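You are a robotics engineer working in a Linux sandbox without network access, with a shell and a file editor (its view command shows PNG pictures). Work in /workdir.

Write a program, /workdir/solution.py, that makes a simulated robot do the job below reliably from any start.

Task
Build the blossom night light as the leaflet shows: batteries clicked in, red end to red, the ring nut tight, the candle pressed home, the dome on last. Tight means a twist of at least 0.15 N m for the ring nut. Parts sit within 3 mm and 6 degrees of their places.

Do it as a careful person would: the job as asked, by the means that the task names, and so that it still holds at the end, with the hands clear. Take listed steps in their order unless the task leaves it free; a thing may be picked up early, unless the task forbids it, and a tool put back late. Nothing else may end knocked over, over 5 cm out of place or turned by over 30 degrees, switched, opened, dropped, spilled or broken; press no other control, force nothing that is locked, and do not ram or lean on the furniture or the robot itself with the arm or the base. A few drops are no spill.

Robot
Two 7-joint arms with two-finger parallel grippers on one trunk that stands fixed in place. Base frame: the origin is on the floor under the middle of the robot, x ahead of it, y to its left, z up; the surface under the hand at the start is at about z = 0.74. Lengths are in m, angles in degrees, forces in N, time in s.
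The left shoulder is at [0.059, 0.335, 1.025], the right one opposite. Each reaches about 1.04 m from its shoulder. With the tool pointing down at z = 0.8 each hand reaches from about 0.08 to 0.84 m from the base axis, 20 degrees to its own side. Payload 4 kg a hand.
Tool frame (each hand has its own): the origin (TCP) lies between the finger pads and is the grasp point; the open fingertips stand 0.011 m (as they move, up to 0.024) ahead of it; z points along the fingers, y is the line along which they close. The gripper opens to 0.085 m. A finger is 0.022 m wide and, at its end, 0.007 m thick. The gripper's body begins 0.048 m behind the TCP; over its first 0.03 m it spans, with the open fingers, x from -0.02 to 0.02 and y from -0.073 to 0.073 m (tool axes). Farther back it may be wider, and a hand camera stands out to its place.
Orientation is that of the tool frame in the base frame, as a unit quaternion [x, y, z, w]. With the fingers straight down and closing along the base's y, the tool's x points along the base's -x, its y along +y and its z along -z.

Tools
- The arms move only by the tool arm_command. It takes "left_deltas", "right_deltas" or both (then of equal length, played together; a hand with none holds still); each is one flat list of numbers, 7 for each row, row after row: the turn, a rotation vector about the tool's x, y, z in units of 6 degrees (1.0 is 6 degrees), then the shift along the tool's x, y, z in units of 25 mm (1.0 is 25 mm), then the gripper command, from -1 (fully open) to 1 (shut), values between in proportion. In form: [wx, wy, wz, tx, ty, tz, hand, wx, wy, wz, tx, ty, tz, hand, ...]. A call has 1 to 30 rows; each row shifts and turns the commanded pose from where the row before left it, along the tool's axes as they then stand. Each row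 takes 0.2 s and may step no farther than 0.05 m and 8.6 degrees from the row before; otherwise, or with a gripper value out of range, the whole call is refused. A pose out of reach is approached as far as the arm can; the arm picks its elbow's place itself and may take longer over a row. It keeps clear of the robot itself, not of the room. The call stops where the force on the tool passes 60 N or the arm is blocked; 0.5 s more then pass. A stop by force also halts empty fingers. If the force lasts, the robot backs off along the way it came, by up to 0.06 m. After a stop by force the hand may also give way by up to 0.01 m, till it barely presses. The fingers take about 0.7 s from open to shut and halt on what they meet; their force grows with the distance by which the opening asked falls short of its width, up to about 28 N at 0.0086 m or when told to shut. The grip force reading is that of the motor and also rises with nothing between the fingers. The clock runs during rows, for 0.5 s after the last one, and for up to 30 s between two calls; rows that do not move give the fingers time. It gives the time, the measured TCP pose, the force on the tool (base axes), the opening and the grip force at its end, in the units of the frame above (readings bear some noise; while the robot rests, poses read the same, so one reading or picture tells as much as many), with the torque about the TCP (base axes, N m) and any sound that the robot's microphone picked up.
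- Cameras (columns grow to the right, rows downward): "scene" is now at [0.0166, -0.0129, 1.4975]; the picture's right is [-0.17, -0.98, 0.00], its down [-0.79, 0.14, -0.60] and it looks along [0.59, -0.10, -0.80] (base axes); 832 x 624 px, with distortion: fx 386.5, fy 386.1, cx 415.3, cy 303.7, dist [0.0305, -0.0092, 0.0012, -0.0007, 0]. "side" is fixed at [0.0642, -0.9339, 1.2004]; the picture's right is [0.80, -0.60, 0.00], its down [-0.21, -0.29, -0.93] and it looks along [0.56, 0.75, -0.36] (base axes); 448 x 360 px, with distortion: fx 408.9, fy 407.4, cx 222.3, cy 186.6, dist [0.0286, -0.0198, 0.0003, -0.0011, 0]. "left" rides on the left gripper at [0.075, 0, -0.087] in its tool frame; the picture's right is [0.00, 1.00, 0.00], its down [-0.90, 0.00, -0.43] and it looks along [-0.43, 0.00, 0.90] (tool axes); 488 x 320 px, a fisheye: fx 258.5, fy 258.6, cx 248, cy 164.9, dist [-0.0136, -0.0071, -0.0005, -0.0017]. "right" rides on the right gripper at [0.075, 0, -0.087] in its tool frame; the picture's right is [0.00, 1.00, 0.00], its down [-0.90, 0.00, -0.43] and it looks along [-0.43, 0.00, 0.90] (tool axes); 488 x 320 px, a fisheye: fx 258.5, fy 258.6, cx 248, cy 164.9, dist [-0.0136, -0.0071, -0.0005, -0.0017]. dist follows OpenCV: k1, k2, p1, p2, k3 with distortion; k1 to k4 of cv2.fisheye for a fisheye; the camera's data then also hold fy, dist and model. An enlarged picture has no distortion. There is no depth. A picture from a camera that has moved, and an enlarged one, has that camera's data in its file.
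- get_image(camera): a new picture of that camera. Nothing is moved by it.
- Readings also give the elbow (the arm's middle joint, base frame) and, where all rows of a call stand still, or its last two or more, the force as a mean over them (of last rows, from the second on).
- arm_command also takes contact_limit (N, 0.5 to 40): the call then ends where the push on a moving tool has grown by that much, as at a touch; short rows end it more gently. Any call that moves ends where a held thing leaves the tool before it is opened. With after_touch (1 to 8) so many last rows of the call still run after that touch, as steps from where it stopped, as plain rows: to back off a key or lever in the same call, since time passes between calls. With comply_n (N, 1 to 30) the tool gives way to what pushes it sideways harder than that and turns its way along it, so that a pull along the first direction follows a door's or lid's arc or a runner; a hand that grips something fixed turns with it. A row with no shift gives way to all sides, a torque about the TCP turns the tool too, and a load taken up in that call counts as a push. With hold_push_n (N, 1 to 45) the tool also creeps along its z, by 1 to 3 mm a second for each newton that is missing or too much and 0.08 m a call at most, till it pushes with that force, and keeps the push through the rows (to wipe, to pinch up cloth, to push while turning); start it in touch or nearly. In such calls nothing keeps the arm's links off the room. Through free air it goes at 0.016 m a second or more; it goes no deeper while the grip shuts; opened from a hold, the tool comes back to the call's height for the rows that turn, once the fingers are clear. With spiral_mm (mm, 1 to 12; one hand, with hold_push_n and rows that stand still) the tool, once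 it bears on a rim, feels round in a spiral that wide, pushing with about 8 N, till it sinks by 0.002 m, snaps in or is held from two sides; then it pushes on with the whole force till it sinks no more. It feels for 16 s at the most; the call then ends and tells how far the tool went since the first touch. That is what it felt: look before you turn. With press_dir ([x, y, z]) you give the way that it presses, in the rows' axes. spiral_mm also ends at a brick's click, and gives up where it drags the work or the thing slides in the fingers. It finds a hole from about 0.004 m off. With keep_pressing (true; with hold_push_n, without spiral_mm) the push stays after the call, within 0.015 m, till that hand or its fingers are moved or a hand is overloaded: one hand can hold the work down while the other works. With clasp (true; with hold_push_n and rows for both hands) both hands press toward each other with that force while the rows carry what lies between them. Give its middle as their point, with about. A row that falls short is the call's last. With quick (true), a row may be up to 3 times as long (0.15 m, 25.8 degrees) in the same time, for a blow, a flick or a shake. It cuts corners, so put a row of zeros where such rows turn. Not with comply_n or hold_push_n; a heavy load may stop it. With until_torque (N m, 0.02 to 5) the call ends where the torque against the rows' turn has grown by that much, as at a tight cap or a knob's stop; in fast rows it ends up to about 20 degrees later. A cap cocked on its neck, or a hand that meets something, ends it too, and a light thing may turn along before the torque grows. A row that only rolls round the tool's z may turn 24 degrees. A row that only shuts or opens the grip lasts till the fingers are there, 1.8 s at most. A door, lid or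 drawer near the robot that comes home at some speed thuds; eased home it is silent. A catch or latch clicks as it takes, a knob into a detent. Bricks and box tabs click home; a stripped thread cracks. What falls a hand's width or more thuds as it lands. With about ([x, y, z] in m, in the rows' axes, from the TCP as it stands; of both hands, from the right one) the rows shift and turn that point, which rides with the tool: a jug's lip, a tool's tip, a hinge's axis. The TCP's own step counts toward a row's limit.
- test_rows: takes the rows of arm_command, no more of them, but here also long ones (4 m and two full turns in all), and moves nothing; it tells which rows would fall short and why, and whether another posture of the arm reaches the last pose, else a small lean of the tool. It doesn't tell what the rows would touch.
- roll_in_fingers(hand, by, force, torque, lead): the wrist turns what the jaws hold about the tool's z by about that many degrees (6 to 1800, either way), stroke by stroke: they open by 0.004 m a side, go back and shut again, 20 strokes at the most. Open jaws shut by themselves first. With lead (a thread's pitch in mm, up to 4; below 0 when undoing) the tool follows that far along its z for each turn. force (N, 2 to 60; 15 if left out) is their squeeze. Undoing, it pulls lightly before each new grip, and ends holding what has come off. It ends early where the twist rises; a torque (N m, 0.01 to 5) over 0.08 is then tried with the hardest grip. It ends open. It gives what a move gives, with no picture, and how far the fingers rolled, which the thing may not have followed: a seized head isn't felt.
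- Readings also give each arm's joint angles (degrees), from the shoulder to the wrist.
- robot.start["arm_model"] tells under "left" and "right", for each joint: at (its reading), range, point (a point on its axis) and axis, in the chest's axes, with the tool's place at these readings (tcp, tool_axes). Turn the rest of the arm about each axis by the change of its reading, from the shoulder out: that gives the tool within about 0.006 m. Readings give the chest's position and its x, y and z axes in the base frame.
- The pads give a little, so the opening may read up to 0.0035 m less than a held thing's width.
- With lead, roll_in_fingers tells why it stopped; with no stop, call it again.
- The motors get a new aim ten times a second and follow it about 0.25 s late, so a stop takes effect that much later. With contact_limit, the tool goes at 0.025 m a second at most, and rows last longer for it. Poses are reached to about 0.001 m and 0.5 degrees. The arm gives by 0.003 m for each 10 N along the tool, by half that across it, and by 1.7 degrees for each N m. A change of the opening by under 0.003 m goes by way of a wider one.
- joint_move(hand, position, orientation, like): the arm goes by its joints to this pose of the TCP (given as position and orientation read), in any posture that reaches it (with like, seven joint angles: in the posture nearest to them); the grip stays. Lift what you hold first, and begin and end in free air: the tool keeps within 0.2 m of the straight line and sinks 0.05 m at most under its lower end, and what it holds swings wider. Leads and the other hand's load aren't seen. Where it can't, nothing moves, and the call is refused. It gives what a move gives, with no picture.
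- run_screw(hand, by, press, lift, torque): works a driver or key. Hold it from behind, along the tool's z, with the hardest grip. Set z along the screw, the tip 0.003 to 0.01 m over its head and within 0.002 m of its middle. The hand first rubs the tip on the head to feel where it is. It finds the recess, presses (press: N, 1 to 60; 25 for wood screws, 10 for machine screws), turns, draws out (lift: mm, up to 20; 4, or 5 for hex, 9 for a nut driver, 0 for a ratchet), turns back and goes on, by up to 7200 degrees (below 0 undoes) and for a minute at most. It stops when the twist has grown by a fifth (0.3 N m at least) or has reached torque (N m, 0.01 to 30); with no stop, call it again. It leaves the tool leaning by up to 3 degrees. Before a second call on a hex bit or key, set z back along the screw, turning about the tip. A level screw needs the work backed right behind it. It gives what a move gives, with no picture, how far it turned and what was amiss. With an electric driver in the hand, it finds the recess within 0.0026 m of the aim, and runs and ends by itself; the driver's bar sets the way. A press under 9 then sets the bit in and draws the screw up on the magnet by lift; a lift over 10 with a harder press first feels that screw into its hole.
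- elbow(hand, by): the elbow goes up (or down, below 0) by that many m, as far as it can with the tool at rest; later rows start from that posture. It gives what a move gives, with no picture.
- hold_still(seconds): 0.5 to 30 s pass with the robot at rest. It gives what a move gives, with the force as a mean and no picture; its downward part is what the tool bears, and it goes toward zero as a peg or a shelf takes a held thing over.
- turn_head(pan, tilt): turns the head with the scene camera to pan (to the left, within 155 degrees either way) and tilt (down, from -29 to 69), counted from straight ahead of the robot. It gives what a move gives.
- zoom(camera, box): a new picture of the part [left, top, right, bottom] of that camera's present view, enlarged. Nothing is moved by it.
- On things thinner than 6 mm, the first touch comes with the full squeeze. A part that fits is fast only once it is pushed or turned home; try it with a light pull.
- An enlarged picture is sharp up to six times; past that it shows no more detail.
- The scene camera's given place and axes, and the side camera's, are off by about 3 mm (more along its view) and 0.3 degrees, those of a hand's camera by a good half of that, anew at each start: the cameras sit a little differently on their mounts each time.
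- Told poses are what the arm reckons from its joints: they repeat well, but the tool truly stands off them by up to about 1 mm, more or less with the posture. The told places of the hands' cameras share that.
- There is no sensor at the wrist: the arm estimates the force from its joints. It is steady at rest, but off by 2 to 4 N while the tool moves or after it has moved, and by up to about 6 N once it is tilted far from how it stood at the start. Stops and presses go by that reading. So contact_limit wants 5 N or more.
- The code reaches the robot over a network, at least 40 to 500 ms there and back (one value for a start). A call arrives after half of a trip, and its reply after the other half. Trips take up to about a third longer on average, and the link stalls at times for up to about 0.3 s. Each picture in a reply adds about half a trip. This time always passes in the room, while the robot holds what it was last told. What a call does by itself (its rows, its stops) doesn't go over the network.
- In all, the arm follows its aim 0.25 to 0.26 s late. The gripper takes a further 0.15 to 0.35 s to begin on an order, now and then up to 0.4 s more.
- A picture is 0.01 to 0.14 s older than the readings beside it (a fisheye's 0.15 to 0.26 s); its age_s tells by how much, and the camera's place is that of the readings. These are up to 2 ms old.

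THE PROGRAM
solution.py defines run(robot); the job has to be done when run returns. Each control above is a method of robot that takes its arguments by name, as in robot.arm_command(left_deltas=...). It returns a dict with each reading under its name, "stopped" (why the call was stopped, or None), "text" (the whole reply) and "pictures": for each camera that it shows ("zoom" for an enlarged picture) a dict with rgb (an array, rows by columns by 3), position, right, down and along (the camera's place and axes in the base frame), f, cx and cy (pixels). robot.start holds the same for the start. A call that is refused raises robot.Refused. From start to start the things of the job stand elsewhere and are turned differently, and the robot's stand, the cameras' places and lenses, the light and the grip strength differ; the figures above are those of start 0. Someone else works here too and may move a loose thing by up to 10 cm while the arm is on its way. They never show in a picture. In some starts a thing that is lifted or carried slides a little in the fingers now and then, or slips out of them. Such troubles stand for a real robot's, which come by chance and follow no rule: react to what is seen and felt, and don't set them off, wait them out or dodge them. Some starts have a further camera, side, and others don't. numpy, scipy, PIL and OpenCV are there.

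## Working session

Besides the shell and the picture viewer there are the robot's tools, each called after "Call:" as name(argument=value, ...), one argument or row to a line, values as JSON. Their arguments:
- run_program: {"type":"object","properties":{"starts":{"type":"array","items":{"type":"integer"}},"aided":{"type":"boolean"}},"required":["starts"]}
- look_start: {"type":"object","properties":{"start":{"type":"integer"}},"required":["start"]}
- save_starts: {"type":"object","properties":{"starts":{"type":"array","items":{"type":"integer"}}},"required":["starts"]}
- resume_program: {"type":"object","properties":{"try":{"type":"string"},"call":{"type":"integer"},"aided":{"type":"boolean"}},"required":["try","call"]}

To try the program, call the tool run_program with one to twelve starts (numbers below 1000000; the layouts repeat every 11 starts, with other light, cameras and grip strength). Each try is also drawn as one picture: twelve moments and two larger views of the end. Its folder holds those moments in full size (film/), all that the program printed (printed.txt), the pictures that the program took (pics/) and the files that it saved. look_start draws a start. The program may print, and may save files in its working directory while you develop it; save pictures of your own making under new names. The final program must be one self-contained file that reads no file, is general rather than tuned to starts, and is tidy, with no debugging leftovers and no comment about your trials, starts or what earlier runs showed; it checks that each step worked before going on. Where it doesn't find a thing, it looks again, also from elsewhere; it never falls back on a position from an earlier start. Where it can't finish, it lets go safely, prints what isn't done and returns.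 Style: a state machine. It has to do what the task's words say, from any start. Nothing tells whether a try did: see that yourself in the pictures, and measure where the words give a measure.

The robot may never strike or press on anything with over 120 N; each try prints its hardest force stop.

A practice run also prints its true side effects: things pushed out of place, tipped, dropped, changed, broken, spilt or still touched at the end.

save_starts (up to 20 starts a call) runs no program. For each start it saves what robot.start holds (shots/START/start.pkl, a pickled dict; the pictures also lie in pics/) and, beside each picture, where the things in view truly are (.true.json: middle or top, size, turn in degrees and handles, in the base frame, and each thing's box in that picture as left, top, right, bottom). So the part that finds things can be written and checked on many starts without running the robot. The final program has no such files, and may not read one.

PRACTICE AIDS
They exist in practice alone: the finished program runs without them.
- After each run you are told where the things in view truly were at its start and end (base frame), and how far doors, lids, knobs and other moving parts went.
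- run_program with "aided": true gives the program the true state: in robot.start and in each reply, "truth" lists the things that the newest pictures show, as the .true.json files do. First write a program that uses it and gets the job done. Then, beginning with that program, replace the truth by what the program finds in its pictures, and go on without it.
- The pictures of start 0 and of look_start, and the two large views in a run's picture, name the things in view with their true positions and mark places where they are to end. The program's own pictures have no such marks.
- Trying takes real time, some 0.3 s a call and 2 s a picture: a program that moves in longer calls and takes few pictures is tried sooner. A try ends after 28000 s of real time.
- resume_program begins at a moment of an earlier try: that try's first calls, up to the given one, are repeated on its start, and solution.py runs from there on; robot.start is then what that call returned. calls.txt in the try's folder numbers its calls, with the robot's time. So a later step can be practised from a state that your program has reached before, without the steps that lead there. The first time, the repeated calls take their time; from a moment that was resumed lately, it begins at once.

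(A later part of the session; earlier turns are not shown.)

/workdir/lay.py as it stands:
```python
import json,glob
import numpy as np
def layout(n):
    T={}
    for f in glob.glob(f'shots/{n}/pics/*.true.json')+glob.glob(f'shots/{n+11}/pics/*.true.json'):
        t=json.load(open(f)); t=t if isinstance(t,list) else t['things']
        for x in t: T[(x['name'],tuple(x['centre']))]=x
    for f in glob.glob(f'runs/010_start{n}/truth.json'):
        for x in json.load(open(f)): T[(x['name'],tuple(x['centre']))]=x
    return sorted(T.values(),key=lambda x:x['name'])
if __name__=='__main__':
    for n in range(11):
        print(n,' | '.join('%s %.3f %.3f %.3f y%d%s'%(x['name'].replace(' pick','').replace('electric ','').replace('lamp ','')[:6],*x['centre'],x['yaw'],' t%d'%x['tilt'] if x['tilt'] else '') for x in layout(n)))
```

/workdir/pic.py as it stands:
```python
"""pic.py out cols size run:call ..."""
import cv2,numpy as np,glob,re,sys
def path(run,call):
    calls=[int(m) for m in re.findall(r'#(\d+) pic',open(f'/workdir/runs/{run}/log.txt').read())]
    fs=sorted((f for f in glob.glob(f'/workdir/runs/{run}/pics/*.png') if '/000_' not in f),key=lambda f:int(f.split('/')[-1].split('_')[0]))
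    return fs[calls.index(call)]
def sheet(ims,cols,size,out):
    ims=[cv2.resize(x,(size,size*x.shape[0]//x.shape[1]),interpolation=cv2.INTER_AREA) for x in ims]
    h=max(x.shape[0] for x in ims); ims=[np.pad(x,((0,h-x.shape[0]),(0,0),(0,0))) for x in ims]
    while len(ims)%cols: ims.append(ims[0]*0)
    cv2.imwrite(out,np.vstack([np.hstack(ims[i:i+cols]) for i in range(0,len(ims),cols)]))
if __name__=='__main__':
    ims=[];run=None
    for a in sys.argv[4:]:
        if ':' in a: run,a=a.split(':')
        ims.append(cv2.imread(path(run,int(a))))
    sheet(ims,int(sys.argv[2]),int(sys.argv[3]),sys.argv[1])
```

```bash
cd /workdir && cat src/h_bench.py
```

```text
# ------------------------------------------------------------------------------- knowing what is on the table

class Bench:
    """The robot and what it knows of the table: fixtures, loose parts, the lamp and what has been fitted to it."""

    def __init__(self, robot):
        self.robot = robot
        self.readings = dict(robot.start)
        self.arms = [Arm(robot, name, self.readings) for name in ('left', 'right')]
        self.head = None
        self.boards = {}
        self.lamp = None
        self.fitted = {}
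        self.loose = []
        self.bare = None
        self.dome_taken = False

    @property
    def frames(self):
        return {'lamp': self.lamp, 'rack': self.boards.get('rack'), 'room': Pose(np.zeros(3))}

    @property
    def built(self):
        return [Thing(thing.kind, self.lamp @ thing.pose) for thing in self.fitted.values()]

    @property
    def fixtures(self):
        decks = {'deck': thing.pose for thing in self.loose + self.built if thing.kind == 'deck'}
        return {**self.boards, **decks, 'base': self.lamp}

    def board_pieces(self, kind):
        return pieces_of(kind, self.boards[kind]) if kind in self.boards else []

    def room(self, without=None):
        things = [Thing(kind, pose) for kind, pose in self.boards.items()] + [t for t in self.loose if t is not without]
        if self.lamp:
            things += [Thing('base', self.lamp)] + [thing for thing in self.built if thing.kind != 'battery']
        return Room(things)

    def park(self, arm):
        spot = Pose(vec(0.43, 0.67 * arm.side, 1.03 if arm.held else 0.95), tool_rotation(40 * arm.side))
        if norm(arm.pose.p - spot.p) > 0.01 and not arm.tangled:
            arm.travel(spot, self.room())
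        if arm.tangled:
            arm.untangle(spot + Z * (1.05 - spot.p[2]))

    def go(self, arm, pose, without=None):
        """Moves one arm to a pose once the other is out of its way."""
        self.park(self.arms[arm is self.arms[0]])
        arm.travel(arm.pulled_in(pose), self.room(without))

    def free_pose(self, arm, pose):
        """The lowest pose over a given one that the open hand reaches with room round it."""
        room = self.room()
        for rise in np.arange(0, 0.3, 0.01):
            raised = arm.pulled_in(pose + Z * rise)
            if room.hand_clearance(raised, 0.085) > 12 * MM:
                return raised
        raise Hitch('no room for the hand')

    def viewpoint(self, arm, point, height, facing=None):
        """A pose from which a hand's camera has a point in the middle of its picture."""
        if facing is None:
            facing = heading(point - arm.shoulder) if abs(arm.roll) > 120 else heading(arm.pose.R[:, 0])
        pose = arm.pulled_in(Pose(point + Z * height, tool_rotation(facing)))
        if arm.comfort(pose) is None:
            pose = Pose(pose.p, tool_rotation(heading(point - arm.shoulder)))
        return self.free_pose(arm, pose)

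    def nearest_arm(self, point):
        return min(self.arms, key=lambda arm: norm(flat(point - arm.shoulder)))

    # ---- the head camera

    def overview(self):
        """Enlarged pictures of the whole table, with the arms out of the way."""
        for arm in self.arms:
            self.park(arm)
        return [self.head.look(vec(x, y, TABLE), 0.21) for x in (0.76, 0.4) for y in (0.38, -0.42, -0.02)]

    def survey(self, views=None):
        """Finds everything afresh."""
        overhead = stitched(views or self.overview())
        table = area = table_area(overhead)
        self.boards = find_boards(overhead, table)
        leaflet = find_leaflet(overhead, table)
        if leaflet:
            self.boards['leaflet'] = leaflet
            area = table & ~overhead.outline(pieces_of('leaflet', leaflet))
        deck = None if 'deck' in self.fitted else find_deck(overhead, area)
        self.lamp = self.spot_lamp(overhead, area, hull_of('deck', deck) if deck else ()) or self.lamp
        if self.lamp is None:
            raise Hitch('the base is not to be seen')
        dome = find_dome(overhead, table, self.lamp if self.dome_taken else None)
        self.loose = [Thing(kind, pose) for kind, pose in (('deck', deck), ('dome', dome)) if pose]
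        self.adopt(overhead, table)
        bare = (overhead.mask('grey') * area > 0.5).astype(np.uint8)
        self.bare = overhead, cv2.distanceTransform(bare, cv2.DIST_L2, 3) * MM

    def adopt(self, overhead, table):
        """Adds the parts that an overhead map shows and that are still missing to the loose ones."""
        known = [thing for thing in self.loose + self.built if thing.kind != 'deck']
        if 'deck' not in self.fitted:
            known += [Thing('base marks', self.lamp), Thing('post', self.lamp)]
        for thing in find_loose(overhead, self.fixtures, table, known):
            parts = [other for other in self.loose + self.built if other.kind in MARKS]
            if sum(other.kind == thing.kind for other in parts) < WANTED[thing.kind] and all(
                    norm(thing.middle - other.middle) > 15 * MM for other in parts):
                self.loose.append(thing)

    def bare_spots(self, radius, step):
        """Points on the table round which the head camera saw nothing within a radius."""
        overhead, distance = self.bare
        spots = table_grid(step)
        columns, rows = overhead.project(spots).astype(int).T
        return spots[distance[rows, columns] > radius]

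    def spot_lamp(self, overhead, area, hidden):
        """The lamp's pose anywhere in an overhead map, or None."""
        middle = level(find_ring(overhead, 'walnut', area, 76 * MM, 90 * MM, TABLE + RIM_TOP), TABLE)
        if any(thing.kind in PICKS for thing in self.built):
            return self.read_lamp(overhead, upright(middle, self.lamp.yaw), 30, hidden)
        return self.read_lamp(overhead, upright(middle), 180, hidden)

    def read_lamp(self, view, pose, spread, hidden=()):
        """The lamp's pose near a given one, or None. With no spread, or with picks over its marks, it keeps its yaw."""
        parts = [thing for thing in self.fitted.values() if thing.kind != 'deck']
        for _ in range(2):
            if 'deck' in self.fitted:
                covers = [piece for t in parts if t.kind != 'battery' for piece in hull_of(t.kind, pose @ t.pose)]
            else:
                covers = [piece for t in parts if spread < 90 for piece in pieces_of(t.kind, pose @ t.pose)]
                covers.append(pieces_of('post', pose)[0])
            seen, marked = locate('lamp' if 'deck' in self.fitted else 'base', [view], pose, spread, [*hidden, *covers])
            if seen and spread == 0:
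                return upright(seen.p, pose.yaw)
            if seen and any(thing.kind in BLOSSOMS for thing in parts):
                rough = self.turned_to_blossoms(view, upright(seen.p, pose.yaw), spread, hidden)
                return seen if marked > 0.35 and abs(wrap(seen.yaw - rough.yaw)) < 4 else rough
            if seen and marked < 0.35 and any(thing.kind in PICKS for thing in parts):
                return upright(seen.p, pose.yaw)
            if marked < 0.3:
                return None
            if not parts or (norm(seen.p - pose.p) < 3 * MM and abs(wrap(seen.yaw - pose.yaw)) < 4):
                break
            pose, spread = seen, 5
        return seen

    def turned_to_blossoms(self, view, pose, spread, hidden):
        """A pose of the lamp, turned within a spread if the planted blossoms then fit a picture clearly better."""
        heads = [(colour, thing.pose(points)) for thing in self.fitted.values() if thing.kind in BLOSSOMS
                 for colour, points in SHAPES[thing.kind] if colour != 'green']
        match = Match(heads, view, pose, 40 * MM, 128, hidden)
        best = max((pose.turned(turn(Z, angle)) for angle in range(-spread, spread + 1)), key=match.score)
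        return best if match.score(best) > match.score(pose) + 0.15 else pose

    def glance_at_lamp(self, arm):
        """Checks with the head camera that the lamp still stands where it did. Returns whether it is to be seen."""
        overhead = self.head.look(self.lamp.p + Z * RIM_TOP, 0.2).overhead(self.lamp.p, (0.25, 0.25), MM)
        seen = self.spot_lamp(overhead, ~overhead.outline(self.board_pieces('leaflet')), arm.load)
        if seen and (norm(seen.p - self.lamp.p) > 5 * MM or abs(wrap(seen.yaw - self.lamp.yaw)) > 5):
            self.lamp = seen
        return seen is not None

    # ---- the hand cameras

    def calibrate(self):
        """Finds how each camera sits on its mount, from the holes of the deck and of the rack."""
        self.readings.update(self.robot.turn_head(pan=-3, tilt=53))
        self.head = Camera(self.robot, 'scene', self.robot.get_image(camera='scene')['pictures']['scene'])
        views = self.overview()
        self.head.balance_on(views, table_grid(0.015))
        self.survey(views)
        targets = {kind: pose for kind, pose in self.fixtures.items() if kind in HOLES}
        if not targets:
            raise Hitch('neither the deck nor the rack is to be seen')
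        measured = {}
        for arm in self.arms:
            kind = min(targets, key=lambda k: norm(targets[k].p - arm.shoulder))
            measured[kind] = self.calibrate_hand(arm, kind, targets[kind])
        views, sightings = self.overview(), []
        for (kind, pose), view in itertools.product(measured.items(), views):
            seen = view.shows(pose.p) and locate(kind, [view], targets[kind], 0, self.board_pieces('rest'))[0]
            if seen and norm(seen.p - targets[kind].p) < 4 * MM:
                shown, pixels = hole_pixels(view, seen(HOLES[kind]))
                sightings += [(view, pose(HOLES[kind][shown]), pixels)] if shown else []
        self.head.calibrate(sightings)
        for view in views:
            view.pose = self.head.corrected(view, self.head.error)
        self.survey(views)

    def calibrate_hand(self, arm, kind, pose):
        """Calibrates a hand's camera on three views of the deck or the rack, whose pose it returns."""
        views, sightings = [], []
        for angle in (-110, 0, 110):
            self.go(arm, self.viewpoint(arm, pose.p, 0.15, heading(pose.p - arm.shoulder) + angle))
            views.append(arm.camera.look(pose.p, 0.13))
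        arm.camera.balance_on(views, self.bare_spots(0.02, 0.008))
        for view in views:
            seen, _ = locate(kind, [view], pose, 5, self.board_pieces('rest'))
            shown, pixels = hole_pixels(view, seen(HOLES[kind])) if seen else ([], None)
            if not shown:
                raise Hitch(f'the holes of the {kind} are not to be seen')
            sightings.append((view, HOLES[kind][shown], pixels))
        return arm.camera.calibrate(sightings, seen)

    def two_views(self, arm, hover, point, radius):
        """Pictures of a point from a pose and, before that, with the camera rolled round to one side."""
        views = []
        for pose in (hover.turned(turn(hover.axis, -70 if arm.roll_at(hover) > 0 else 70)), hover):
            self.go(arm, self.free_pose(arm, pose))
            views.append(arm.camera.look(point, radius))
        return views

    def measure(self, arm, thing, hover):
        """Updates a loose thing's pose from close by."""
        size, higher = {'deck': (0.13, 0.04), 'dome': (0.13, 0.04)}.get(thing.kind, (0.06, 0))
        views = self.two_views(arm, hover + Z * higher, thing.pose(Z * GRIPS[thing.kind][0] * MM * 0.8), size)
        if thing.kind == 'deck':
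            pose, score = measure_deck(views, thing.pose, pieces_of('post', self.lamp))
        elif thing.kind == 'dome':
            pose, score = measure_dome(views, thing.pose)
        else:
            built = [other for other in self.built if other.kind in MARKS]
            for chosen in (views, views[1:], views[:1]):
                pose, score = measure_loose(thing, chosen, self.fixtures, built)
                if score > 0.6:
                    break
        if score < 0.4:
            raise Hitch(f'the {thing.kind} is not where it was')
        thing.pose = pose

    def watch_lamp(self, arm, spread=10):
        """Updates the lamp's pose with a hand's camera from where the hand is. Returns the picture."""
        view = arm.camera.look(self.lamp.p + Z * 0.04, 0.11)
        seen = self.read_lamp(view, self.lamp, spread, arm.load)
        if seen is None:
            raise Hitch('the lamp is not where it was')
        self.lamp = seen
        return view

    def watch_rack(self, arm, hole):
        """Updates the rack's pose with a hand's camera, if that sees enough of it."""
        view = arm.camera.look(hole, 0.09)
        hidden = [piece for thing in self.loose if thing.kind in MARKS for piece in hull_of(thing.kind, thing.pose)]
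        pose, marked = locate('rack', [view], self.boards['rack'], 0, hidden + arm.load + self.board_pieces('rest'))
        if marked > 0.3:
            self.boards['rack'] = pose

    def watch_load(self, arm, since):
        """Updates the pose of the part in a hand's fingers, which it may have changed since it was 'gripped',
        'carried', 'pushed' against something or 'sighted'. Returns the picture if that shows the part."""
        grasp, tool = arm.held, arm.pose
        pose, pivot = tool @ grasp.pose, tool(grasp.point)
        large = grasp.kind in ('deck', 'dome')
        corners = np.vstack(arm.load)
        view = arm.camera.look((corners.min(0) + corners.max(0)) / 2 - Z * 0.01, 0.12 if large else 0.05)
        if grasp.kind == 'dome':
            expected = pose(Z * 2 * MM)
            rim, share = find_dome_rim(view, expected)
            if share > 0.4:
                pose = pose.turned(swing(expected - pivot, rim - pivot), expected) + (rim - expected)
                grasp.pose = tool.inverse() @ pose
            return view
        across, closing, _ = tool.R.T
        if since != 'gripped':
            pitch, roll = {'carried': (3, 5 if arm.load_has_slid else 0.7), 'pushed': (6, 4), 'sighted': (0.3, 0.3)}[since]
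            freedoms = shifts(across * MM, closing * 0.4 * MM, Z * 2 * MM) + turns(closing * pitch, across * roll)
        elif grasp.kind in PICKS and pose.tilt < 30:
            freedoms, pivot = sliding(0.4 * MM) + turns(X * 2, Y * 2), pose.p
        else:
            freedoms = sliding(1.5 * MM) + turns(closing * 0.5, across * 0.5, Z * 1)
        if grasp.kind in ('leaf', 'deck'):
            freedoms += turns(pose.axis * 20)
        behind = [thing for thing in self.loose + self.built if thing.kind in MARKS] + [Thing('post', self.lamp)]
        matches = [Match(kind, view, pose, pixels=200 if large else 128, behind=behind)
                   for kind in [grasp.kind] + ['deck marks'] * (grasp.kind == 'deck')]
        before = np.mean([match.score(pose) for match in matches])
        pose, score = fit(matches, pose, freedoms, pivot)
        if score > max(before + 0.08, 0.4) or (score > 0.75 and (grasp.kind != 'candle' or since == 'sighted')):
            grasp.pose = tool.inverse() @ pose
        return view if score > 0.4 else None

    def sight_axis(self, arm):
        """Finds which way a held pick or candle points by showing it to the head camera from two sides, as the hand's
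        own camera looks nearly along it."""
        grasp, eye = arm.held, self.head.nominal.pose.p
        behind = min(self.bare_spots(0.03, 0.02), key=lambda spot: norm(spot - vec(0.7, 0, TABLE)))
        spot, planes = behind + 0.27 * (eye - behind), []
        for side in sorted((-60, 60), key=lambda side: abs(wrap(side - heading(arm.pose.R[:, 0])))):
            rotation = tool_rotation(heading(spot - eye) + side)
            if grasp.pose.axis[0] < 0:
                rotation = swing(rotation @ grasp.pose.axis, Z) @ rotation
            self.go(arm, self.free_pose(arm, Pose(spot - rotation @ grasp.pose.p, rotation)))
            part = arm.pose @ grasp.pose
            sight = unit(part(Z * 0.025) - eye)
            match = Match(grasp.kind, self.head.look(part(Z * 0.025), 0.08), part, pixels=128, hidden=arm.fingers,
                          behind=[thing for thing in self.loose + self.built if thing.kind in MARKS])
            freedoms = shifts(*match.view.pose.R.T[:2] * 4 * MM) + turns(sight * 10, unit(cross(sight, part.axis)) * 3)
            seen, score = fit([match], part, freedoms, arm.pose(grasp.point), (8, 6, 4, 2, 2, 1, 1))
            planes += [cross(sight, seen.axis) @ arm.pose.R] * (score > 0.4)
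        if len(planes) == 2:
            axis = cross(*planes)
            grasp.pose = grasp.pose.turned(swing(grasp.pose.axis, axis * (axis @ grasp.pose.axis)), grasp.point)

    def search(self, kinds):
        """Looks for a part from above with the hand cameras, where the head camera cannot see it."""
        for spot in [self.lamp.p, *vec(*itertools.product((0.7, 0.4), (-0.35, -0.1, 0.15, 0.35), [TABLE]))]:
            arm = self.nearest_arm(spot)
            self.go(arm, self.viewpoint(arm, spot, 0.27, heading(spot - arm.shoulder)))
            overhead = arm.camera.look(spot, 0.25).overhead(spot, (0.25, 0.25), 0.8 * MM)
            self.adopt(overhead, table_area(overhead))
            if any(thing.kind in kinds for thing in self.loose):
                return
        raise Hitch(f'no {" or ".join(kinds)} is to be seen')
```

```bash
cd /workdir && cat t_sur2.py t_lamp.py cases.py; ls runs | tail -30
```

```text
"""survey on recorded overview sets (runs with cases.pkl and the 010 set)"""
from cases import *
from lay import layout
from dev import load
class Fake:
    class Refused(Exception): pass
def old(n):
    cs=[load(f) for f in sorted(glob.glob(f'runs/010_start{n}/pics/*.png'))[4:11]]
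    cam=Camera(None,'scene',cs[0])
    vs=[View(np.maximum(c['rgb'],1).astype(np.float32)/255,Camera.told(c),c['f'],[c['cx'],c['cy']]) for c in cs[1:]]
    cam.balance_on(vs,table_grid(.015)); return vs,cam.balance
def report(tag,b,truth,dt):
    out=[]; used=set()
    for t in b.loose+[Thing('base',b.lamp)]:
        c=t.pose(Z*MID[t.kind]*MM); ts=[x for x in truth if x['name']==NAME[t.kind]]
        if not ts: out.append('GHOST '+t.kind+fv(c)); continue
        x=min(ts,key=lambda x:norm(np.array(x['centre'])-c)); e=norm(np.array(x['centre'])-c)*1000; used.add(tuple(x['centre']))
        bad=e>14 or (t.kind in PICKS+('candle',) and (x['tilt']>30)!=t.lying)
        if t.kind in('base','deck'): out.append('%s e%.0f y%.1f'%(t.kind,e,wrap(t.pose.yaw-x['yaw'])))
        elif bad or t.score<.6: out.append('%s%s%s e%.0f s%.2f'%('BAD ' if bad else '',t.kind,'~'*t.lying,e,t.score))
    miss=[x['name']+fv(x['centre'],1000,0) for x in truth if x['name'] in NAME.values() and tuple(x['centre']) not in used and not any(norm(flat(np.array(x['centre'])-t.middle))<.02 for t in b.built)]
    print(tag,'%.0fs'%dt,len(b.loose),list(b.boards),' | '.join(out),'MISSING' if miss else '',*miss)
if __name__=='__main__':
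  if sys.argv[1]=='old':
    for n in (0,2,3,4,5,7,8,9,10):
        b=Bench.__new__(Job); b.lamp=None; b.fitted={}; b.loose=[]; b.boards={}; vs,bal=old(n); t0=time.time(); b.survey(vs); report(f'{n} {fv(bal,1,2)}',b,layout(n),time.time()-t0)
  else:
    cs=[c for c in cases(sys.argv[1]) if 'overview' in c.why or '_ovw' in c.why]
    for i in range(0,len(cs)-5,6):
        g=cs[i:i+6]; b=g[0].bench()
        if not b.lamp: continue
        truth={(x['name'],*np.round(x['centre'],2)):x for c in g for x in c.truth}; t0=time.time(); b.survey([c.view for c in g]); report(g[0].tag+' fitted %d'%len(b.fitted),b,list(truth.values()),time.time()-t0)
from cases import *
import cases as C
cs=[c for c in cases(sys.argv[1]) if 'watch_lamp' in c.why]
ol=C.locate
for c in cs:
    b=c.bench(); v=c.view
    load=hull_of(c.held[0],c.tool@Pose(*c.held[1])) if c.held else []
    t=c.truepose('base',c.lamp.p)
    if t is None: continue
    sc=[]
    def f2(*a,**k):
        r=ol(*a,**k); sc.append(round(r[1],2)); return r
    C.locate=f2
    seen=b.read_lamp(v,b.lamp,10,load)
    extra=''
    if seen and c.held and c.held[0] in PICKS:
        tipp=(c.tool@Pose(*c.held[1])).p; h=min(seen(HOLES['deck']+Z*RIM_TOP),key=lambda h:norm(flat(h-tipp)))
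        sh,px=hole_pixels(v,[h]); extra='hole '+(fv((v.at_height(px[0],h[2])-h)[:2]) if sh else '-')
    if 'deck' not in b.fitted or extra or sc[-1]<.5: print(c.tag,c.held and c.held[0],len(b.fitted),sc,seen and (fv((seen.p-t.p)[:2])+' %.1f'%wrap(seen.yaw-t.yaw)),extra)
import pickle,build,sys,time,glob,os
exec(build.source())
from pic import path,sheet
np.set_printoptions(precision=2,suppress=True,linewidth=160)
NAME = {'pink': 'blossom pick', 'yellow': 'blossom pick', 'leaf': 'leaf pick', 'battery': 'battery', 'nut': 'ring nut', 'candle': 'electric candle', 'deck': 'deck', 'dome': 'dome', 'base': 'lamp base'}
MID = {'pink': 25.5, 'yellow': 25.5, 'leaf': 22, 'battery': 0, 'nut': 5.5, 'candle': 42.5, 'deck': 11, 'dome': 77.5, 'base': 32}
def fv(v, k=1000, d=1): return '[' + ' '.join(f'{x*k:.{d}f}' for x in v) + ']'
class Case:
    def __init__(s,run,d): s.__dict__.update(d); s.run=run; s.d=d; s.tool=Pose(*d['tool']); s.lamp=d['lamp'] and Pose(*d['lamp'])
    @property
    def view(s):
        rgb=cv2.imread(path(s.run,s.call))[:,:,::-1]
        v=View(np.maximum(rgb,1).astype(np.float32)/255/s.balance,Pose(*s.pose),s.f,s.c)
        v.hidden=[s.tool(p) for p in finger_pieces(s.opening+(2*MM if s.held else 0))] if s.cam!='scene' else s.hidden
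        return v
    def true(s,kind,near=None):
        ts=[t for t in s.truth if t['name']==NAME[kind]]
        if not ts: return None
        return min(ts,key=lambda t:norm(np.array(t['centre'])-(s.point if near is None else near)))
    def truepose(s,kind,near=None):
        t=s.true(kind,near)
        if t is None: return None
        c=np.array(t['centre'])
        if kind=='battery': return Pose(c,turn(Z,t['yaw']+90+180*(t['tilt']>90))@turn(Y,90))
        return upright(c-Z*MID[kind]*MM,t['yaw'])
    def bench(s):
        b=Bench.__new__(Job); b.lamp=s.lamp; b.boards={k:Pose(*p) for k,p in s.boards.items()}
        b.fitted={k:Thing(t[0],Pose(*t[1])) for k,t in s.fitted.items()}; b.loose=[Thing(k,Pose(*p)) for k,p in s.loose]; return b
    @property
    def tag(s): return f'{s.run[1:3]}s{s.run[9:]}#{s.call}'
def cases(pattern,why=None):
    out=[]
    for r in sorted(glob.glob('/workdir/runs/'+pattern)):
        if not os.path.exists(r+'/cases.pkl'): continue
        f=open(r+'/cases.pkl','rb')
        while True:
            try: d=pickle.load(f)
            except Exception: break
            c=Case(os.path.basename(r),d)
            if why is None or why in c.why: out.append(c)
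    return out
def bgr(view,gain=None):
    g=gain or 0.9/np.percentile(view.rgb.max(2),98)
    return np.ascontiguousarray((np.clip(view.rgb*g,0,1)**.8*255).astype(np.uint8)[:,:,::-1])
def draw(im,view,pieces,col=(0,255,255)):
    for p in pieces: cv2.polylines(im,[cv2.convexHull((view.project(p)*16).round().astype(np.int32))],True,col,1,cv2.LINE_AA,4)
    return im
def label(im,t): cv2.putText(im,t,(3,14),0,.5,(255,255,255),1,cv2.LINE_AA); return im
014_start6
014_start7
015_start1
015_start3
015_start6
015_start8
016_start12
016_start14
016_start17
016_start19
017_start17
018_start11
018_start13
018_start15
018_start16
018_start17
018_start18
018_start20
018_start21
019_start22
019_start23
019_start24
019_start25
019_start26
019_start27
019_start28
019_start29
019_start30
019_start31
019_start32
```

```bash
cd /workdir && cat src/d_find.py
```

```text
# ---------------------------------------------------------------------------------------------- finding things

@dataclass(eq=False)
class Thing:
    kind: str
    pose: Pose
    score: float = 1.0

    @property
    def lying(self):
        return self.pose.tilt > 30

    @property
    def inverted(self):
        return self.pose.tilt > 140

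    @property
    def middle(self):
        return self.pose(Z * MARKS[self.kind].height) if self.kind in MARKS else self.pose.p

    @property
    def lowest(self):
        return np.vstack(pieces_of(self.kind, self.pose))[:, 2].min()


@dataclass
class Mark:
    """The patch of colour that gives a loose part away, and how the part lies when it is on its side."""
    colour: str
    least: float
    height: float
    lean: float = 0.0


MARKS = {
    'pink': Mark('pink', 150, 46 * MM, 70), 'yellow': Mark('gold', 150, 46 * MM, 70),
    'nut': Mark('brass', 150, 6 * MM), 'battery': Mark('red', 50, 17 * MM, 90),
    'leaf': Mark('green', 150, 28 * MM, 74), 'candle': Mark('flame', 25, 72 * MM, 90),
}
WANTED = {'pink': 2, 'yellow': 2, 'nut': 1, 'battery': 2, 'leaf': 4, 'candle': 1}


def support_height(point, fixtures):
    """Height of the surface under a point."""
    for kind, half, top in (('rack', (118, 56), RACK_TOP), ('rest', (115, 37.5), REST_TOP)):
        if kind in fixtures and np.all(np.abs(fixtures[kind].inverse()(point)[:2]) < vec(*half) * MM):
            return TABLE + top
    if 'deck' in fixtures and norm(flat(point - fixtures['deck'].p)) < 75 * MM:
        return fixtures['deck'].p[2] + DECK_TOP
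    if 'base' in fixtures and norm(flat(point - fixtures['base'].p)) < 90 * MM:
        return TABLE + (RIM_TOP if norm(flat(point - fixtures['base'].p)) > 61 * MM else 14 * MM)
    return TABLE


def guesses(kind, view, pixel, fixtures):
    """Poses in which a loose part would show its mark at a pixel."""
    mark = MARKS[kind]
    points = np.vstack([points for _, points in SHAPES[kind]])
    spins = (0, 30, 60, 90) if kind == 'leaf' else (0,)
    rotations = [] if kind == 'battery' else [turn(Z, spin) for spin in spins]
    if mark.lean:
        rotations += [turn(Z, a) @ turn(Y, mark.lean) @ turn(Z, spin) for a in range(0, 360, 20) for spin in spins[::2]]
    if kind in PICKS:
        rotations += [turn(Y, 180) @ turn(Z, spin) for spin in spins]
    floors = {support_height(view.at_height(pixel, TABLE + h * MM), fixtures) for h in range(0, 100, 8)}
    for rotation, floor in itertools.product(rotations, floors):
        height = floor - (points @ rotation.T)[:, 2].min()
        if rotation[2, 2] > 0.99 and kind == 'candle':
            height = TABLE + SOCKET_FLOOR
        elif rotation[2, 2] > 0.99 and kind in PICKS and floor >= TABLE + RACK_TOP:
            height -= PICK_DEPTH
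        centre = rotation @ Z * mark.height
        place = view.at_height(pixel, height + centre[2]) - centre
        if len(floors) == 1 or any(support_height(place + d * 8 * MM, fixtures) == floor for d in (X, -X, Y, -Y)):
            yield Pose(place, rotation)


def resting_freedoms(kind, pose):
    if 30 < pose.tilt < 140:
        return sliding(yaw=30) + (turns(pose.axis * 60) if kind == 'leaf' else [])
    return sliding(yaw=60 if kind == 'leaf' else 0)


def identify(kind, views, overhead, pixel, fixtures, others=()):
    """The best reading of the patch of colour at a pixel of an overhead map as a part of this kind."""
    poses = list(guesses(kind, overhead, pixel, fixtures))
    if not poses:
        return Thing(kind, Pose(np.zeros(3)), 0)
    wide = [Match(kind, view, poses[0], margin=45 * MM, behind=others) for view in views]
    poses.sort(key=lambda pose: -sum(match.score(pose) for match in wide))
    found = []
    for pose in [pose for stance in range(3) for pose in [p for p in poses if round(p.tilt / 90) == stance][:2]]:
        matches = [Match(kind, view, pose, pixels=64, behind=others) for view in views]
        pivot = pose(Z * MARKS[kind].height)
        found.append(Thing(kind, *fit(matches, pose, resting_freedoms(kind, pose), pivot, (3, 2, 1, 1))))
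        if found[-1].score > 0.8:
            break
    return max(found, key=lambda thing: thing.score - 0.05 * thing.lying)


def find_loose(view, fixtures, table, known=()):
    """The loose parts in an overhead map, besides the known things."""
    found = []
    skip = view.outline([piece for thing in known for piece in pieces_of(thing.kind, thing.pose)], 3) | ~table
    for kinds in (('pink',), ('candle',), ('yellow', 'nut'), ('battery',), ('leaf',)):
        mark = MARKS[kinds[0]]
        for _ in range(2):
            fresh = []
            for pixel in view.blobs(mark.colour, mark.least, 6000, skip):
                thing = max((identify(kind, [view], view, pixel, fixtures) for kind in kinds), key=lambda t: t.score)
                if thing.score > 0.42 and is_free_standing(thing, fixtures) and all(
                        norm(thing.middle - other.middle) > 12 * MM for other in found + fresh):
                    fresh.append(thing)
            found += fresh
            skip |= view.outline([piece for thing in fresh for piece in pieces_of(thing.kind, thing.pose)], 3)
            if not fresh:
                break
    return sorted(found, key=lambda thing: -thing.score)


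def measure_loose(thing, views, fixtures, built):
    """A part's pose from close views of where it was last seen, and how well it fits them."""
    mark = MARKS[thing.kind]
    overhead = views[-1].overhead(thing.middle, (0.06, 0.06), 0.4 * MM)
    skip = overhead.outline([piece for other in built for piece in hull_of(other.kind, other.pose, mark.colour)])
    pixels = sorted(overhead.blobs(mark.colour, mark.least, 9000, skip),
                    key=lambda pixel: norm(pixel - np.array(overhead.size) / 2))
    found = [identify(thing.kind, views, overhead, pixel, fixtures, built) for pixel in pixels[:3]]
    found = [t for t in found if t.score > 0.4 and is_free_standing(t, fixtures)]
    if not found:
        return thing.pose, 0
    best = max(found, key=lambda t: t.score - 6 * norm(t.middle - thing.middle))
    matches = [Match(best.kind, view, best.pose, 8 * MM, 128, behind=built) for view in views]
    freedoms = resting_freedoms(best.kind, best.pose)
    if best.kind in PICKS and not best.lying:
        freedoms += turns(X * 3, Y * 3)
    resting = fit(matches, best.pose, freedoms, best.middle, (3, 2, 1, 1, 1))
    freedoms += shifts(Z * 5 * MM) + turns(X * 8, Y * 8)
    propped = fit(matches, resting[0], freedoms, best.middle, (3, 2, 1, 1, 1))
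    gain = propped[1] - resting[1] - (0.03 if best.lying and best.kind in PICKS else 0.1)
    return propped if gain > 0 and Thing(best.kind, propped[0]).lowest > TABLE - 4 * MM else resting


def settled(thing):
    """A part as it comes to rest when it is let go: a pick's stem sinks to the table."""
    excess = thing.pose.tilt - MARKS[thing.kind].lean if thing.kind in PICKS and thing.lying else 0
    return Thing(thing.kind, thing.pose.turned(turn(cross(thing.pose.axis, Z), excess), thing.middle))


def is_free_standing(thing, fixtures):
    """False for what is only printed on the leaflet or is a fitting of the base."""
    if 'leaflet' in fixtures:
        x, y, _ = fixtures['leaflet'].inverse()(thing.pose.p)
        if x > 8 * MM and abs(y) < 210 * MM:
            return False
    return True


def table_grid(step):
    """Points on the part of the table where things can be."""
    return vec(*itertools.product(np.arange(0.3, 0.85, step), np.arange(-0.5, 0.46, step), [TABLE]))


def table_area(view):
    """The pixels of an overhead map that show the table and what stands on it."""
    grey = cv2.morphologyEx((view.mask('grey') > 0.5).astype(np.uint8), cv2.MORPH_OPEN, np.ones((9, 9)))
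    contours, _ = cv2.findContours(grey, cv2.RETR_EXTERNAL, cv2.CHAIN_APPROX_SIMPLE)
    area = np.zeros_like(grey)
    cv2.fillConvexPoly(area, cv2.convexHull(max(contours, key=cv2.contourArea)), 1)
    return area > 0


def find_leaflet(view, table):
    paper = cv2.morphologyEx((blur(view.mask('paper'), 2) > 0.6).astype(np.uint8) * table, cv2.MORPH_OPEN,
                             np.ones((13, 13)))
    contours, _ = cv2.findContours(paper, cv2.RETR_EXTERNAL, cv2.CHAIN_APPROX_NONE)
    if not contours or cv2.contourArea(cv2.convexHull(max(contours, key=cv2.contourArea))) < 20000:
        return None
    edge = np.array([view.at_height(pixel, TABLE) for pixel in max(contours, key=cv2.contourArea)[::5, 0]])
    front = edge[edge[:, 0] < edge[:, 0].min() + 50 * MM]
    pose = upright(vec(np.median(front[:, 0]), (front[:, 1].min() + front[:, 1].max()) / 2, TABLE))
    return fit([Match('leaflet', view, pose, pixels=200)], pose, sliding(50 * MM, 20))[0]


def find_boards(view, table):
    boards = {}
    for pixel in view.blobs('pine', 8000, 60000, ~table):
        _, labels = cv2.connectedComponents((view.mask('pine') > 0.5).astype(np.uint8))
        rows, columns = np.nonzero(labels)
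        label = labels[rows, columns][np.argmin(np.hypot(columns - pixel[0], rows - pixel[1]))]
        corners = cv2.boxPoints(cv2.minAreaRect(np.argwhere(labels == label)[:, ::-1].astype(np.float32)))
        corners = np.array([view.at_height(corner, TABLE + REST_TOP) for corner in corners])
        short, long = sorted((corners[1] - corners[0], corners[2] - corners[1]), key=norm)
        kind = 'rack' if norm(short) > 100 * MM else 'rest'
        pose = upright(level(corners.mean(0), TABLE), wrap(heading(long) - 90, 180) + 90)
        pose, score = fit([Match(kind, view, pose, 20 * MM, 128)], pose, sliding(yaw=10))
        if score > 0.6:
            boards.setdefault(kind, pose)
    return boards


def find_ring(view, colour, table, inner, outer, height):
    """The middle of the place in an overhead map where a colour best covers a level ring."""
    scale = view.focal / (view.pose.p[2] - height)
    offsets = np.arange(-int(outer * scale), int(outer * scale) + 1)
    radius = np.hypot(offsets, offsets[:, None]) / scale
    cover = cv2.filter2D(view.mask(colour) * table, -1, ((radius > inner) & (radius < outer)).astype(np.float32))
    return view.at_height(cv2.minMaxLoc(cover)[3], height)


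def find_deck(view, table):
    middle = find_ring(view, 'lime', table, 20 * MM, 75 * MM, TABLE + DECK_TOP)
    return locate('deck', [view], upright(level(middle, TABLE)), 180)[0]


def locate(kind, views, pose, spread, hidden=(), propped=False):
    """The pose of the base, the lamp, the deck or the rack near a given one, or None, and how well its small marks
    show. Its outline tells where it is, and the marks tell its yaw within a spread. Unless propped, it lies level."""
    freedoms = sliding() + (shifts(Z * 20 * MM) + turns(X * 10, Y * 10)) * propped
    for _ in range(1 + 2 * propped):
        outlines = [Match(kind, view, pose, 30 * MM, 160, hidden) for view in views]
        pose, score = fit(outlines, pose, freedoms + turns(Z * 10) * (kind == 'rack'), sigmas=(8, 8, 5, 3, 2, 1))
    if score < 0.65:
        return None, 0
    marks = [Match(kind + ' marks', view, pose, 15 * MM, 200, hidden) for view in views]
    starts = [pose.turned(turn(pose.axis, a)) for a in np.arange(-spread, spread + 1, 5)]
    pose = min(starts, key=lambda start: sum(norm(match.misfit(start, 3)) for match in marks))
    pose, _ = fit(marks + outlines * (kind != 'rack'), pose, freedoms + turns(pose.axis * 20), sigmas=(5, 3, 2, 1, 1))
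    return pose, max(match.score(pose) for match in marks)


def measure_deck(views, pose, hidden):
    """The pose of the loose deck from close views, whether it lies on the table or on other things, and its score."""
    resting = locate('deck', views, upright(level(pose.p, TABLE)), 180, hidden)
    propped = locate('deck', views, pose, 180, hidden, propped=True) if resting[1] < 0.7 else resting
    return propped if propped[1] > resting[1] + 0.08 else resting


def hole_pixels(view, holes):
    """Which of the holes show as clean dark spots near where they are expected, and the pixels of their middles."""
    found = {}
    for i, hole in enumerate(holes):
        if view.shows(hole, 12):
            spot = view.overhead(hole, (9 * MM, 9 * MM), 0.2 * MM)
            value = blur(spot.rgb.max(2), 1)
            rim = np.median(np.concatenate([value[0], value[-1], value[:, 0], value[:, -1]]))
            count, _, stats, centres = cv2.connectedComponentsWithStats((value < 0.68 * rim).astype(np.uint8))
            round_ones = [k for k in range(1, count) if 22 <= stats[k, 2:4].min() and stats[k, 2:4].max() <= 35
                          and stats[k, 4] > 0.68 * stats[k, 2] * stats[k, 3]]
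            if len(round_ones) == 1 and not spot.outline(view.hidden).any():
                found[i] = view.project(spot.at_height(centres[round_ones[0]], hole[2]))
    return list(found), np.array(list(found.values())).reshape(-1, 2)


def find_dome(view, table, lamp=None):
    """The dome is a walnut knob high over a thin brass ring that lies on the bare table. Once it has been over the
    lamp, a knob near there will do."""
    on_table = view.mask('grey') + blur(view.mask('grey'), 12) > 0.4
    brass = cv2.dilate(view.mask('gold') + view.mask('cream') + view.mask('pine'), np.ones((7, 7))) * on_table
    found = []
    for pixel in view.blobs('walnut', 400, 4000):
        pose = upright(level(view.at_height(pixel, TABLE + 143 * MM), TABLE))
        if view.shows(pose.p) and table[tuple(view.project(pose.p).astype(int)[::-1])]:
            pose, score = fit([Match('dome', view, pose, pixels=200)], pose, sliding())
            ring = view.project(pose(lathe((2, 80), sides=60))).astype(np.float32)
            found.append((score + np.mean(cv2.remap(brass, ring[:, :1], ring[:, 1:], cv2.INTER_LINEAR) > 0.5), pose))
        pose = upright(level(view.at_height(pixel, TABLE + RIM_TOP + 143 * MM), TABLE + RIM_TOP))
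        if lamp and norm(flat(pose.p - lamp.p)) < 0.2:
            pose, score = fit([Match('knob', view, pose)], pose, sliding())
            found.append((score, pose))
    score, pose = max(found, key=lambda entry: entry[0], default=(0, None))
    return pose if score > 0.6 else None


def measure_dome(views, pose):
    """The dome's pose from close views of its knob, and its score. Off the table, its rim tells how it leans."""
    for freedoms in (sliding() + shifts(Z * 20 * MM), sliding() + shifts(Z * 5 * MM)):
        matches = [Match('knob', view, pose, 35 * MM, 128) for view in views]
        pose, score = fit(matches, pose, freedoms, sigmas=(10, 6, 3, 2, 1, 1))
    if abs(pose.p[2] - TABLE) < 4 * MM:
        return fit(matches, upright(level(pose.p, TABLE)), sliding(), sigmas=(2, 1, 1))
    knob, leans = pose(Z * 143 * MM), [Z] + [Z + toward(a) * k for k in (0.13, 0.26) for a in range(0, 360, 30)]
    rim, share = max((find_dome_rim(views[-1], knob - unit(lean) * 141 * MM) for lean in leans), key=lambda r: r[1])
    return pose.turned(swing(pose.axis, knob - rim), knob) if share > 0.4 else pose, score


def find_dome_rim(view, middle):
    """The middle of the dome's thin brass rim near where it is expected, and the share of the rim that is seen. Its
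    size tells its height."""
    overhead = view.overhead(middle, (0.1, 0.1), 0.4 * MM)
    red, green, blue = cv2.split(blur(overhead.rgb, 1.5))
    warmth = (red + green - 2 * blue) / np.maximum(red + green + blue, 0.1)
    angles, radii = np.arange(0, 360, 3), np.arange(64, 96, 0.4) * MM
    rays = np.array([toward(angle) for angle in angles])
    pixels = overhead.project(middle + rays[:, None] * radii[:, None]).astype(np.float32)
    ridge = cv2.morphologyEx(cv2.remap(warmth, pixels, None, cv2.INTER_LINEAR), cv2.MORPH_TOPHAT, np.ones((1, 13)))
    found, terms = radii[ridge.argmax(1)], rays + Z
    circle = vec(0, 0, np.median(found))
    for tolerance in (8 * MM, 4 * MM, 2 * MM, MM, MM):
        on_rim = (np.abs(terms @ circle - found) < tolerance) & (ridge.max(1) > 0.02)
        circle = np.linalg.lstsq(terms[on_rim], found[on_rim], rcond=None)[0]
    if abs(circle[2] - DOME_RIM) > 12 * MM:
        return middle, 0
    return view.pose.p + (middle + flat(circle) - view.pose.p) * DOME_RIM / circle[2], on_rim.mean()
```

```bash
cd /workdir && sed -i 's/b=Bench.__new__(Job); b.lamp=s.lamp;/b=Bench.__new__(Job); b.dome_taken=False; b.lamp=s.lamp;/' cases.py && sed -i 's/b=Bench.__new__(Job); b.lamp=None;/b=Bench.__new__(Job); b.dome_taken=False; b.lamp=None;/' t_sur2.py && export OMP_NUM_THREADS=1 && (timeout 550 python3 t_sur2.py '019_start2[2-6]' > /tmp/a.txt 2>&1 & timeout 550 python3 t_sur2.py '019_start[23][789012]' > /tmp/b.txt 2>&1; wait); cat /tmp/a.txt /tmp/b.txt | cut -c1-260
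```

```text
19s22#25 fitted 0 6s 14 ['rack', 'rest', 'leaflet'] deck e4 y-0.0 | base e5 y-0.3 
19s22#114 fitted 3 5s 11 ['rack', 'rest', 'leaflet'] base e1 y0.6 
19s22#474 fitted 12 3s 1 ['rack', 'rest', 'leaflet'] base e2 y-0.3 MISSING blossom pick[420 656 1000]
19s22#483 fitted 12 3s 1 ['rack', 'rest', 'leaflet'] base e2 y-0.3 MISSING blossom pick[650 -167 791]
19s22#489 fitted 12 4s 1 ['rack', 'rest', 'leaflet'] base e2 y-0.3 MISSING blossom pick[650 -167 791]
19s22#499 fitted 12 5s 1 ['rack', 'rest', 'leaflet'] base e2 y-0.3 MISSING blossom pick[650 -167 791]
19s22#505 fitted 12 5s 1 ['rack', 'rest', 'leaflet'] base e3 y-0.3 MISSING blossom pick[650 -167 791]
19s22#515 fitted 12 3s 1 ['rack', 'rest', 'leaflet'] base e2 y-0.3 MISSING blossom pick[650 -167 791]
19s22#521 fitted 12 4s 1 ['rack', 'rest', 'leaflet'] base e2 y-0.3 MISSING blossom pick[650 -167 791]
19s23#26 fitted 0 5s 13 ['rack', 'rest', 'leaflet'] deck e3 y-0.2 | BAD leaf e15 s0.54 | base e5 y-0.6 MISSING ring nut[515 173 751]
19s24#27 fitted 0 6s 14 ['rack', 'rest', 'leaflet'] deck e6 y0.1 | base e4 y-0.0 
19s25#26 fitted 0 5s 14 ['rack', 'rest', 'leaflet'] deck e5 y-0.3 | base e7 y0.4 
19s25#96 fitted 2 6s 12 ['rack', 'rest', 'leaflet'] deck e28 y130.8 | base e3 y0.3 
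19s25#109 fitted 2 5s 12 ['rack', 'rest', 'leaflet'] deck e28 y130.8 | base e3 y0.4 
19s25#122 fitted 2 4s 12 ['rack', 'rest', 'leaflet'] deck e28 y130.6 | base e3 y0.3 
19s25#134 fitted 2 4s 12 ['rack', 'rest', 'leaflet'] deck e28 y130.6 | base e3 y0.4 
19s26#26 fitted 0 5s 14 ['rack', 'rest', 'leaflet'] deck e8 y-0.1 | leaf e5 s0.59 | base e6 y0.0 
19s26#385 fitted 13 3s 0 ['rack', 'rest', 'leaflet'] base e2 y0.0 MISSING dome[430 -669 950]
19s26#399 fitted 13 3s 0 ['rack', 'rest', 'leaflet'] base e1 y0.0 MISSING dome[430 -668 949]
19s26#413 fitted 13 3s 1 ['rack', 'rest', 'leaflet'] base e2 y0.0 
19s22#25 fitted 0 6s 14 ['rack', 'rest', 'leaflet'] deck e4 y-0.0 | base e5 y-0.3 
19s22#114 fitted 3 6s 11 ['rack', 'rest', 'leaflet'] base e1 y0.6 
19s22#474 fitted 12 4s 1 ['rack', 'rest', 'leaflet'] base e2 y-0.3 MISSING blossom pick[420 656 1000]
19s22#483 fitted 12 4s 1 ['rack', 'rest', 'leaflet'] base e2 y-0.3 MISSING blossom pick[650 -167 791]
19s22#489 fitted 12 3s 1 ['rack', 'rest', 'leaflet'] base e2 y-0.3 MISSING blossom pick[650 -167 791]
19s22#499 fitted 12 3s 1 ['rack', 'rest', 'leaflet'] base e2 y-0.3 MISSING blossom pick[650 -167 791]
19s22#505 fitted 12 3s 1 ['rack', 'rest', 'leaflet'] base e3 y-0.3 MISSING blossom pick[650 -167 791]
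19s22#515 fitted 12 4s 1 ['rack', 'rest', 'leaflet'] base e2 y-0.3 MISSING blossom pick[650 -167 791]
19s22#521 fitted 12 3s 1 ['rack', 'rest', 'leaflet'] base e2 y-0.3 MISSING blossom pick[650 -167 791]
19s27#26 fitted 0 3s 14 ['rack', 'rest', 'leaflet'] deck e2 y0.3 | base e2 y0.3 
19s27#83 fitted 2 5s 12 ['rack', 'rest', 'leaflet'] deck e0 y0.5 | base e2 y0.5 
19s27#392 fitted 11 3s 3 ['rack', 'rest', 'leaflet'] base e2 y0.1 
19s27#552 fitted 13 3s 0 ['rack', 'rest', 'leaflet'] base e2 y-0.4 MISSING dome[432 -669 945]
19s28#25 fitted 0 4s 14 ['rack', 'rest', 'leaflet'] deck e2 y-0.1 | base e4 y0.7 
19s28#330 fitted 11 4s 3 ['rack', 'rest', 'leaflet'] base e2 y-1.9 
19s28#348 fitted 11 4s 3 ['rack', 'rest', 'leaflet'] base e3 y-1.8 
19s28#412 fitted 12 3s 2 ['rack', 'rest', 'leaflet'] base e3 y-3.4 
19s28#425 fitted 12 3s 2 ['rack', 'rest', 'leaflet'] base e3 y-3.1 
19s29#27 fitted 0 4s 14 ['rack', 'rest', 'leaflet'] deck e7 y-0.3 | base e8 y-0.1 
19s29#61 fitted 1 4s 13 ['rack', 'rest', 'leaflet'] deck e1 y0.1 | base e2 y-0.3 
19s29#113 fitted 2 4s 12 ['rack', 'rest', 'leaflet'] deck e1 y0.0 | base e3 y0.7 
19s29#422 fitted 12 3s 2 ['rack', 'rest', 'leaflet'] base e2 y3.5 
19s29#442 fitted 12 3s 1 ['rack', 'rest', 'leaflet'] base e2 y3.6 MISSING blossom pick[416 658 1002]
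19s29#453 fitted 12 3s 1 ['rack', 'rest', 'leaflet'] base e2 y3.6 MISSING blossom pick[416 658 1001]
19s29#466 fitted 12 3s 2 ['rack', 'rest', 'leaflet'] yellow~ e0 s0.58 | base e2 y3.6 
19s29#513 fitted 12 3s 2 ['rack', 'rest', 'leaflet'] base e2 y4.0 
19s30#27 fitted 0 4s 14 ['rack', 'rest', 'leaflet'] deck e9 y0.3 | base e9 y-0.0 
19s30#346 fitted 11 4s 3 ['rack', 'rest', 'leaflet'] BAD yellow~ e27 s0.67 | base e1 y-0.6 
19s30#416 fitted 12 3s 2 ['rack', 'rest', 'leaflet'] base e1 y-0.8 
19s30#422 fitted 12 3s 2 ['rack', 'rest', 'leaflet'] base e2 y-0.8 
19s30#449 fitted 12 3s 2 ['rack', 'rest', 'leaflet'] base e1 y-0.9 
19s30#455 fitted 12 3s 2 ['rack', 'rest', 'leaflet'] base e2 y-0.9 
19s30#482 fitted 12 4s 2 ['rack', 'rest', 'leaflet'] base e2 y-0.8 
19s30#488 fitted 12 5s 2 ['rack', 'rest', 'leaflet'] base e2 y-0.8 
19s31#27 fitted 0 4s 14 ['rack', 'rest', 'leaflet'] deck e2 y-0.3 | base e2 y0.4 
19s31#82 fitted 1 5s 13 ['rack', 'rest', 'leaflet'] deck e1 y0.0 | base e2 y3.8 
19s31#369 fitted 10 4s 4 ['rack', 'rest', 'leaflet'] base e2 y-0.7 
19s32#26 fitted 0 6s 14 ['rack', 'rest', 'leaflet'] deck e2 y0.1 | base e2 y-0.1 
19s32#93 fitted 2 6s 12 ['rack', 'rest', 'leaflet'] deck e1 y-0.2 | base e2 y0.2 
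19s32#266 fitted 6 4s 8 ['rack', 'rest', 'leaflet'] base e0 y0.1 
```

```bash
cd /workdir && cat t_show.py; grep -n -A16 '^survey' runs/019_start23/log.txt | cut -c1-150 | sed -n 18,40p; D=1 python3 t_show.py v/a.png 3 500 019_start23:26 019_start23:27 019_start23:28 019_start23:29 019_start23:30 019_start23:31
```

```text
from cases import *
"""t_show.py out cols size run:call ... : draws true base + held part"""
ims=[];run=None;allc={}
for a in sys.argv[4:]:
    if ':' in a: run,a=a.split(':')
    if run not in allc: allc[run]={c.call:c for c in cases(run)}
    c=allc[run][int(a)]; v=c.view; im=bgr(v)
    if os.environ.get('D'):
        b=c.bench()
        draw(im,v,v.hidden,(255,0,0))
        if 'deck' in b.fitted: draw(im,v,pieces_of('deck marks',b.lamp+Z*RIM_TOP))
        else: draw(im,v,pieces_of('base',b.lamp)+pieces_of('rim',b.lamp))
    ims.append(label(im,c.tag))
sheet(ims,int(sys.argv[2]),int(sys.argv[3]),sys.argv[1])
--
64:survey 4s boards {'rack': ('[651.3 196.3 740.0]', 89.9), 'rest': ('[516.1 195.4 740.0]', 90.0), 'leaflet': ('[772.3 -48.2 740.0]', -0.3)} 
65-   deck [469.6 -292.9 751.0] y162.9 t0.0 h0 ERR [-0.4 0.1 0.0] true y163 t0 s1.00 
66-   dome [692.9 -362.4 817.5] y0.0 t0.0 h0 ERR [-1.1 0.6 0.5] true y-84 t0 s1.00 
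67-   pink [827.5 226.2 765.5] y0.0 t0.0 h0 ERR [0.5 0.2 -0.5] true y166 t0 s0.91 
68-   pink [616.1 100.3 773.5] y0.0 t0.0 h0 ERR [0.1 0.3 -0.5] true y43 t0 s0.89 
69-   yellow [627.6 400.8 765.5] y0.0 t0.0 h0 ERR [0.6 0.8 -0.5] true y102 t0 s0.88 
70-   yellow [438.1 367.3 765.5] y0.0 t0.0 h0 ERR [0.1 0.3 -0.5] true y118 t0 s0.88 
71-   leaf [723.0 -133.1 762.0] y25.4 t0.0 h0 ERR [0.0 0.9 -0.0] true y28 t0 s0.87 
72-   battery [378.9 284.0 747.2] y83.3 t90.0 h83 ERR [-0.1 1.0 0.2] true y-5 t0 s0.85 
73-   leaf [774.2 286.1 762.0] y48.0 t0.0 h0 ERR [1.2 1.1 0.0] true y170 t0 s0.83 
74-   leaf [719.5 45.6 762.0] y-9.7 t0.0 h0 ERR [0.5 0.6 -0.0] true y-7 t0 s0.81 
75-   candle [517.3 286.9 790.5] y0.0 t0.0 h0 ERR [2.3 1.9 -0.5] true y90 t0 s0.80 
76-   battery [405.4 70.4 747.2] y-53.2 t90.0 h-53 ERR [-0.6 0.4 0.2] true y-144 t0 s0.72 
77-   nut [518.4 174.9 751.5] y0.0 t0.0 h0 ERR [3.4 1.9 0.5] true y-29 t0 s0.59 
78-   leaf [694.0 230.5 762.0] y35.5 t0.0 h0 ERR [10.0 3.5 -8.0] true y-90 t0 s0.59 
79-   base [583.4 -43.9 772.0] y-88.3 t0.0 h0 ERR [1.4 0.1 0.0] true y-88 t0 s1.00
80-=== fit_battery at 46s call 31Traceback (most recent call last):
  File "/workdir/t_show.py", line 12, in <module>
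    else: draw(im,v,pieces_of('base',b.lamp)+pieces_of('rim',b.lamp))
                                             ~~~~~~~~~^^^^^^^^^^^^^^
  File "<string>", line 327, in pieces_of
KeyError: 'rim'
```

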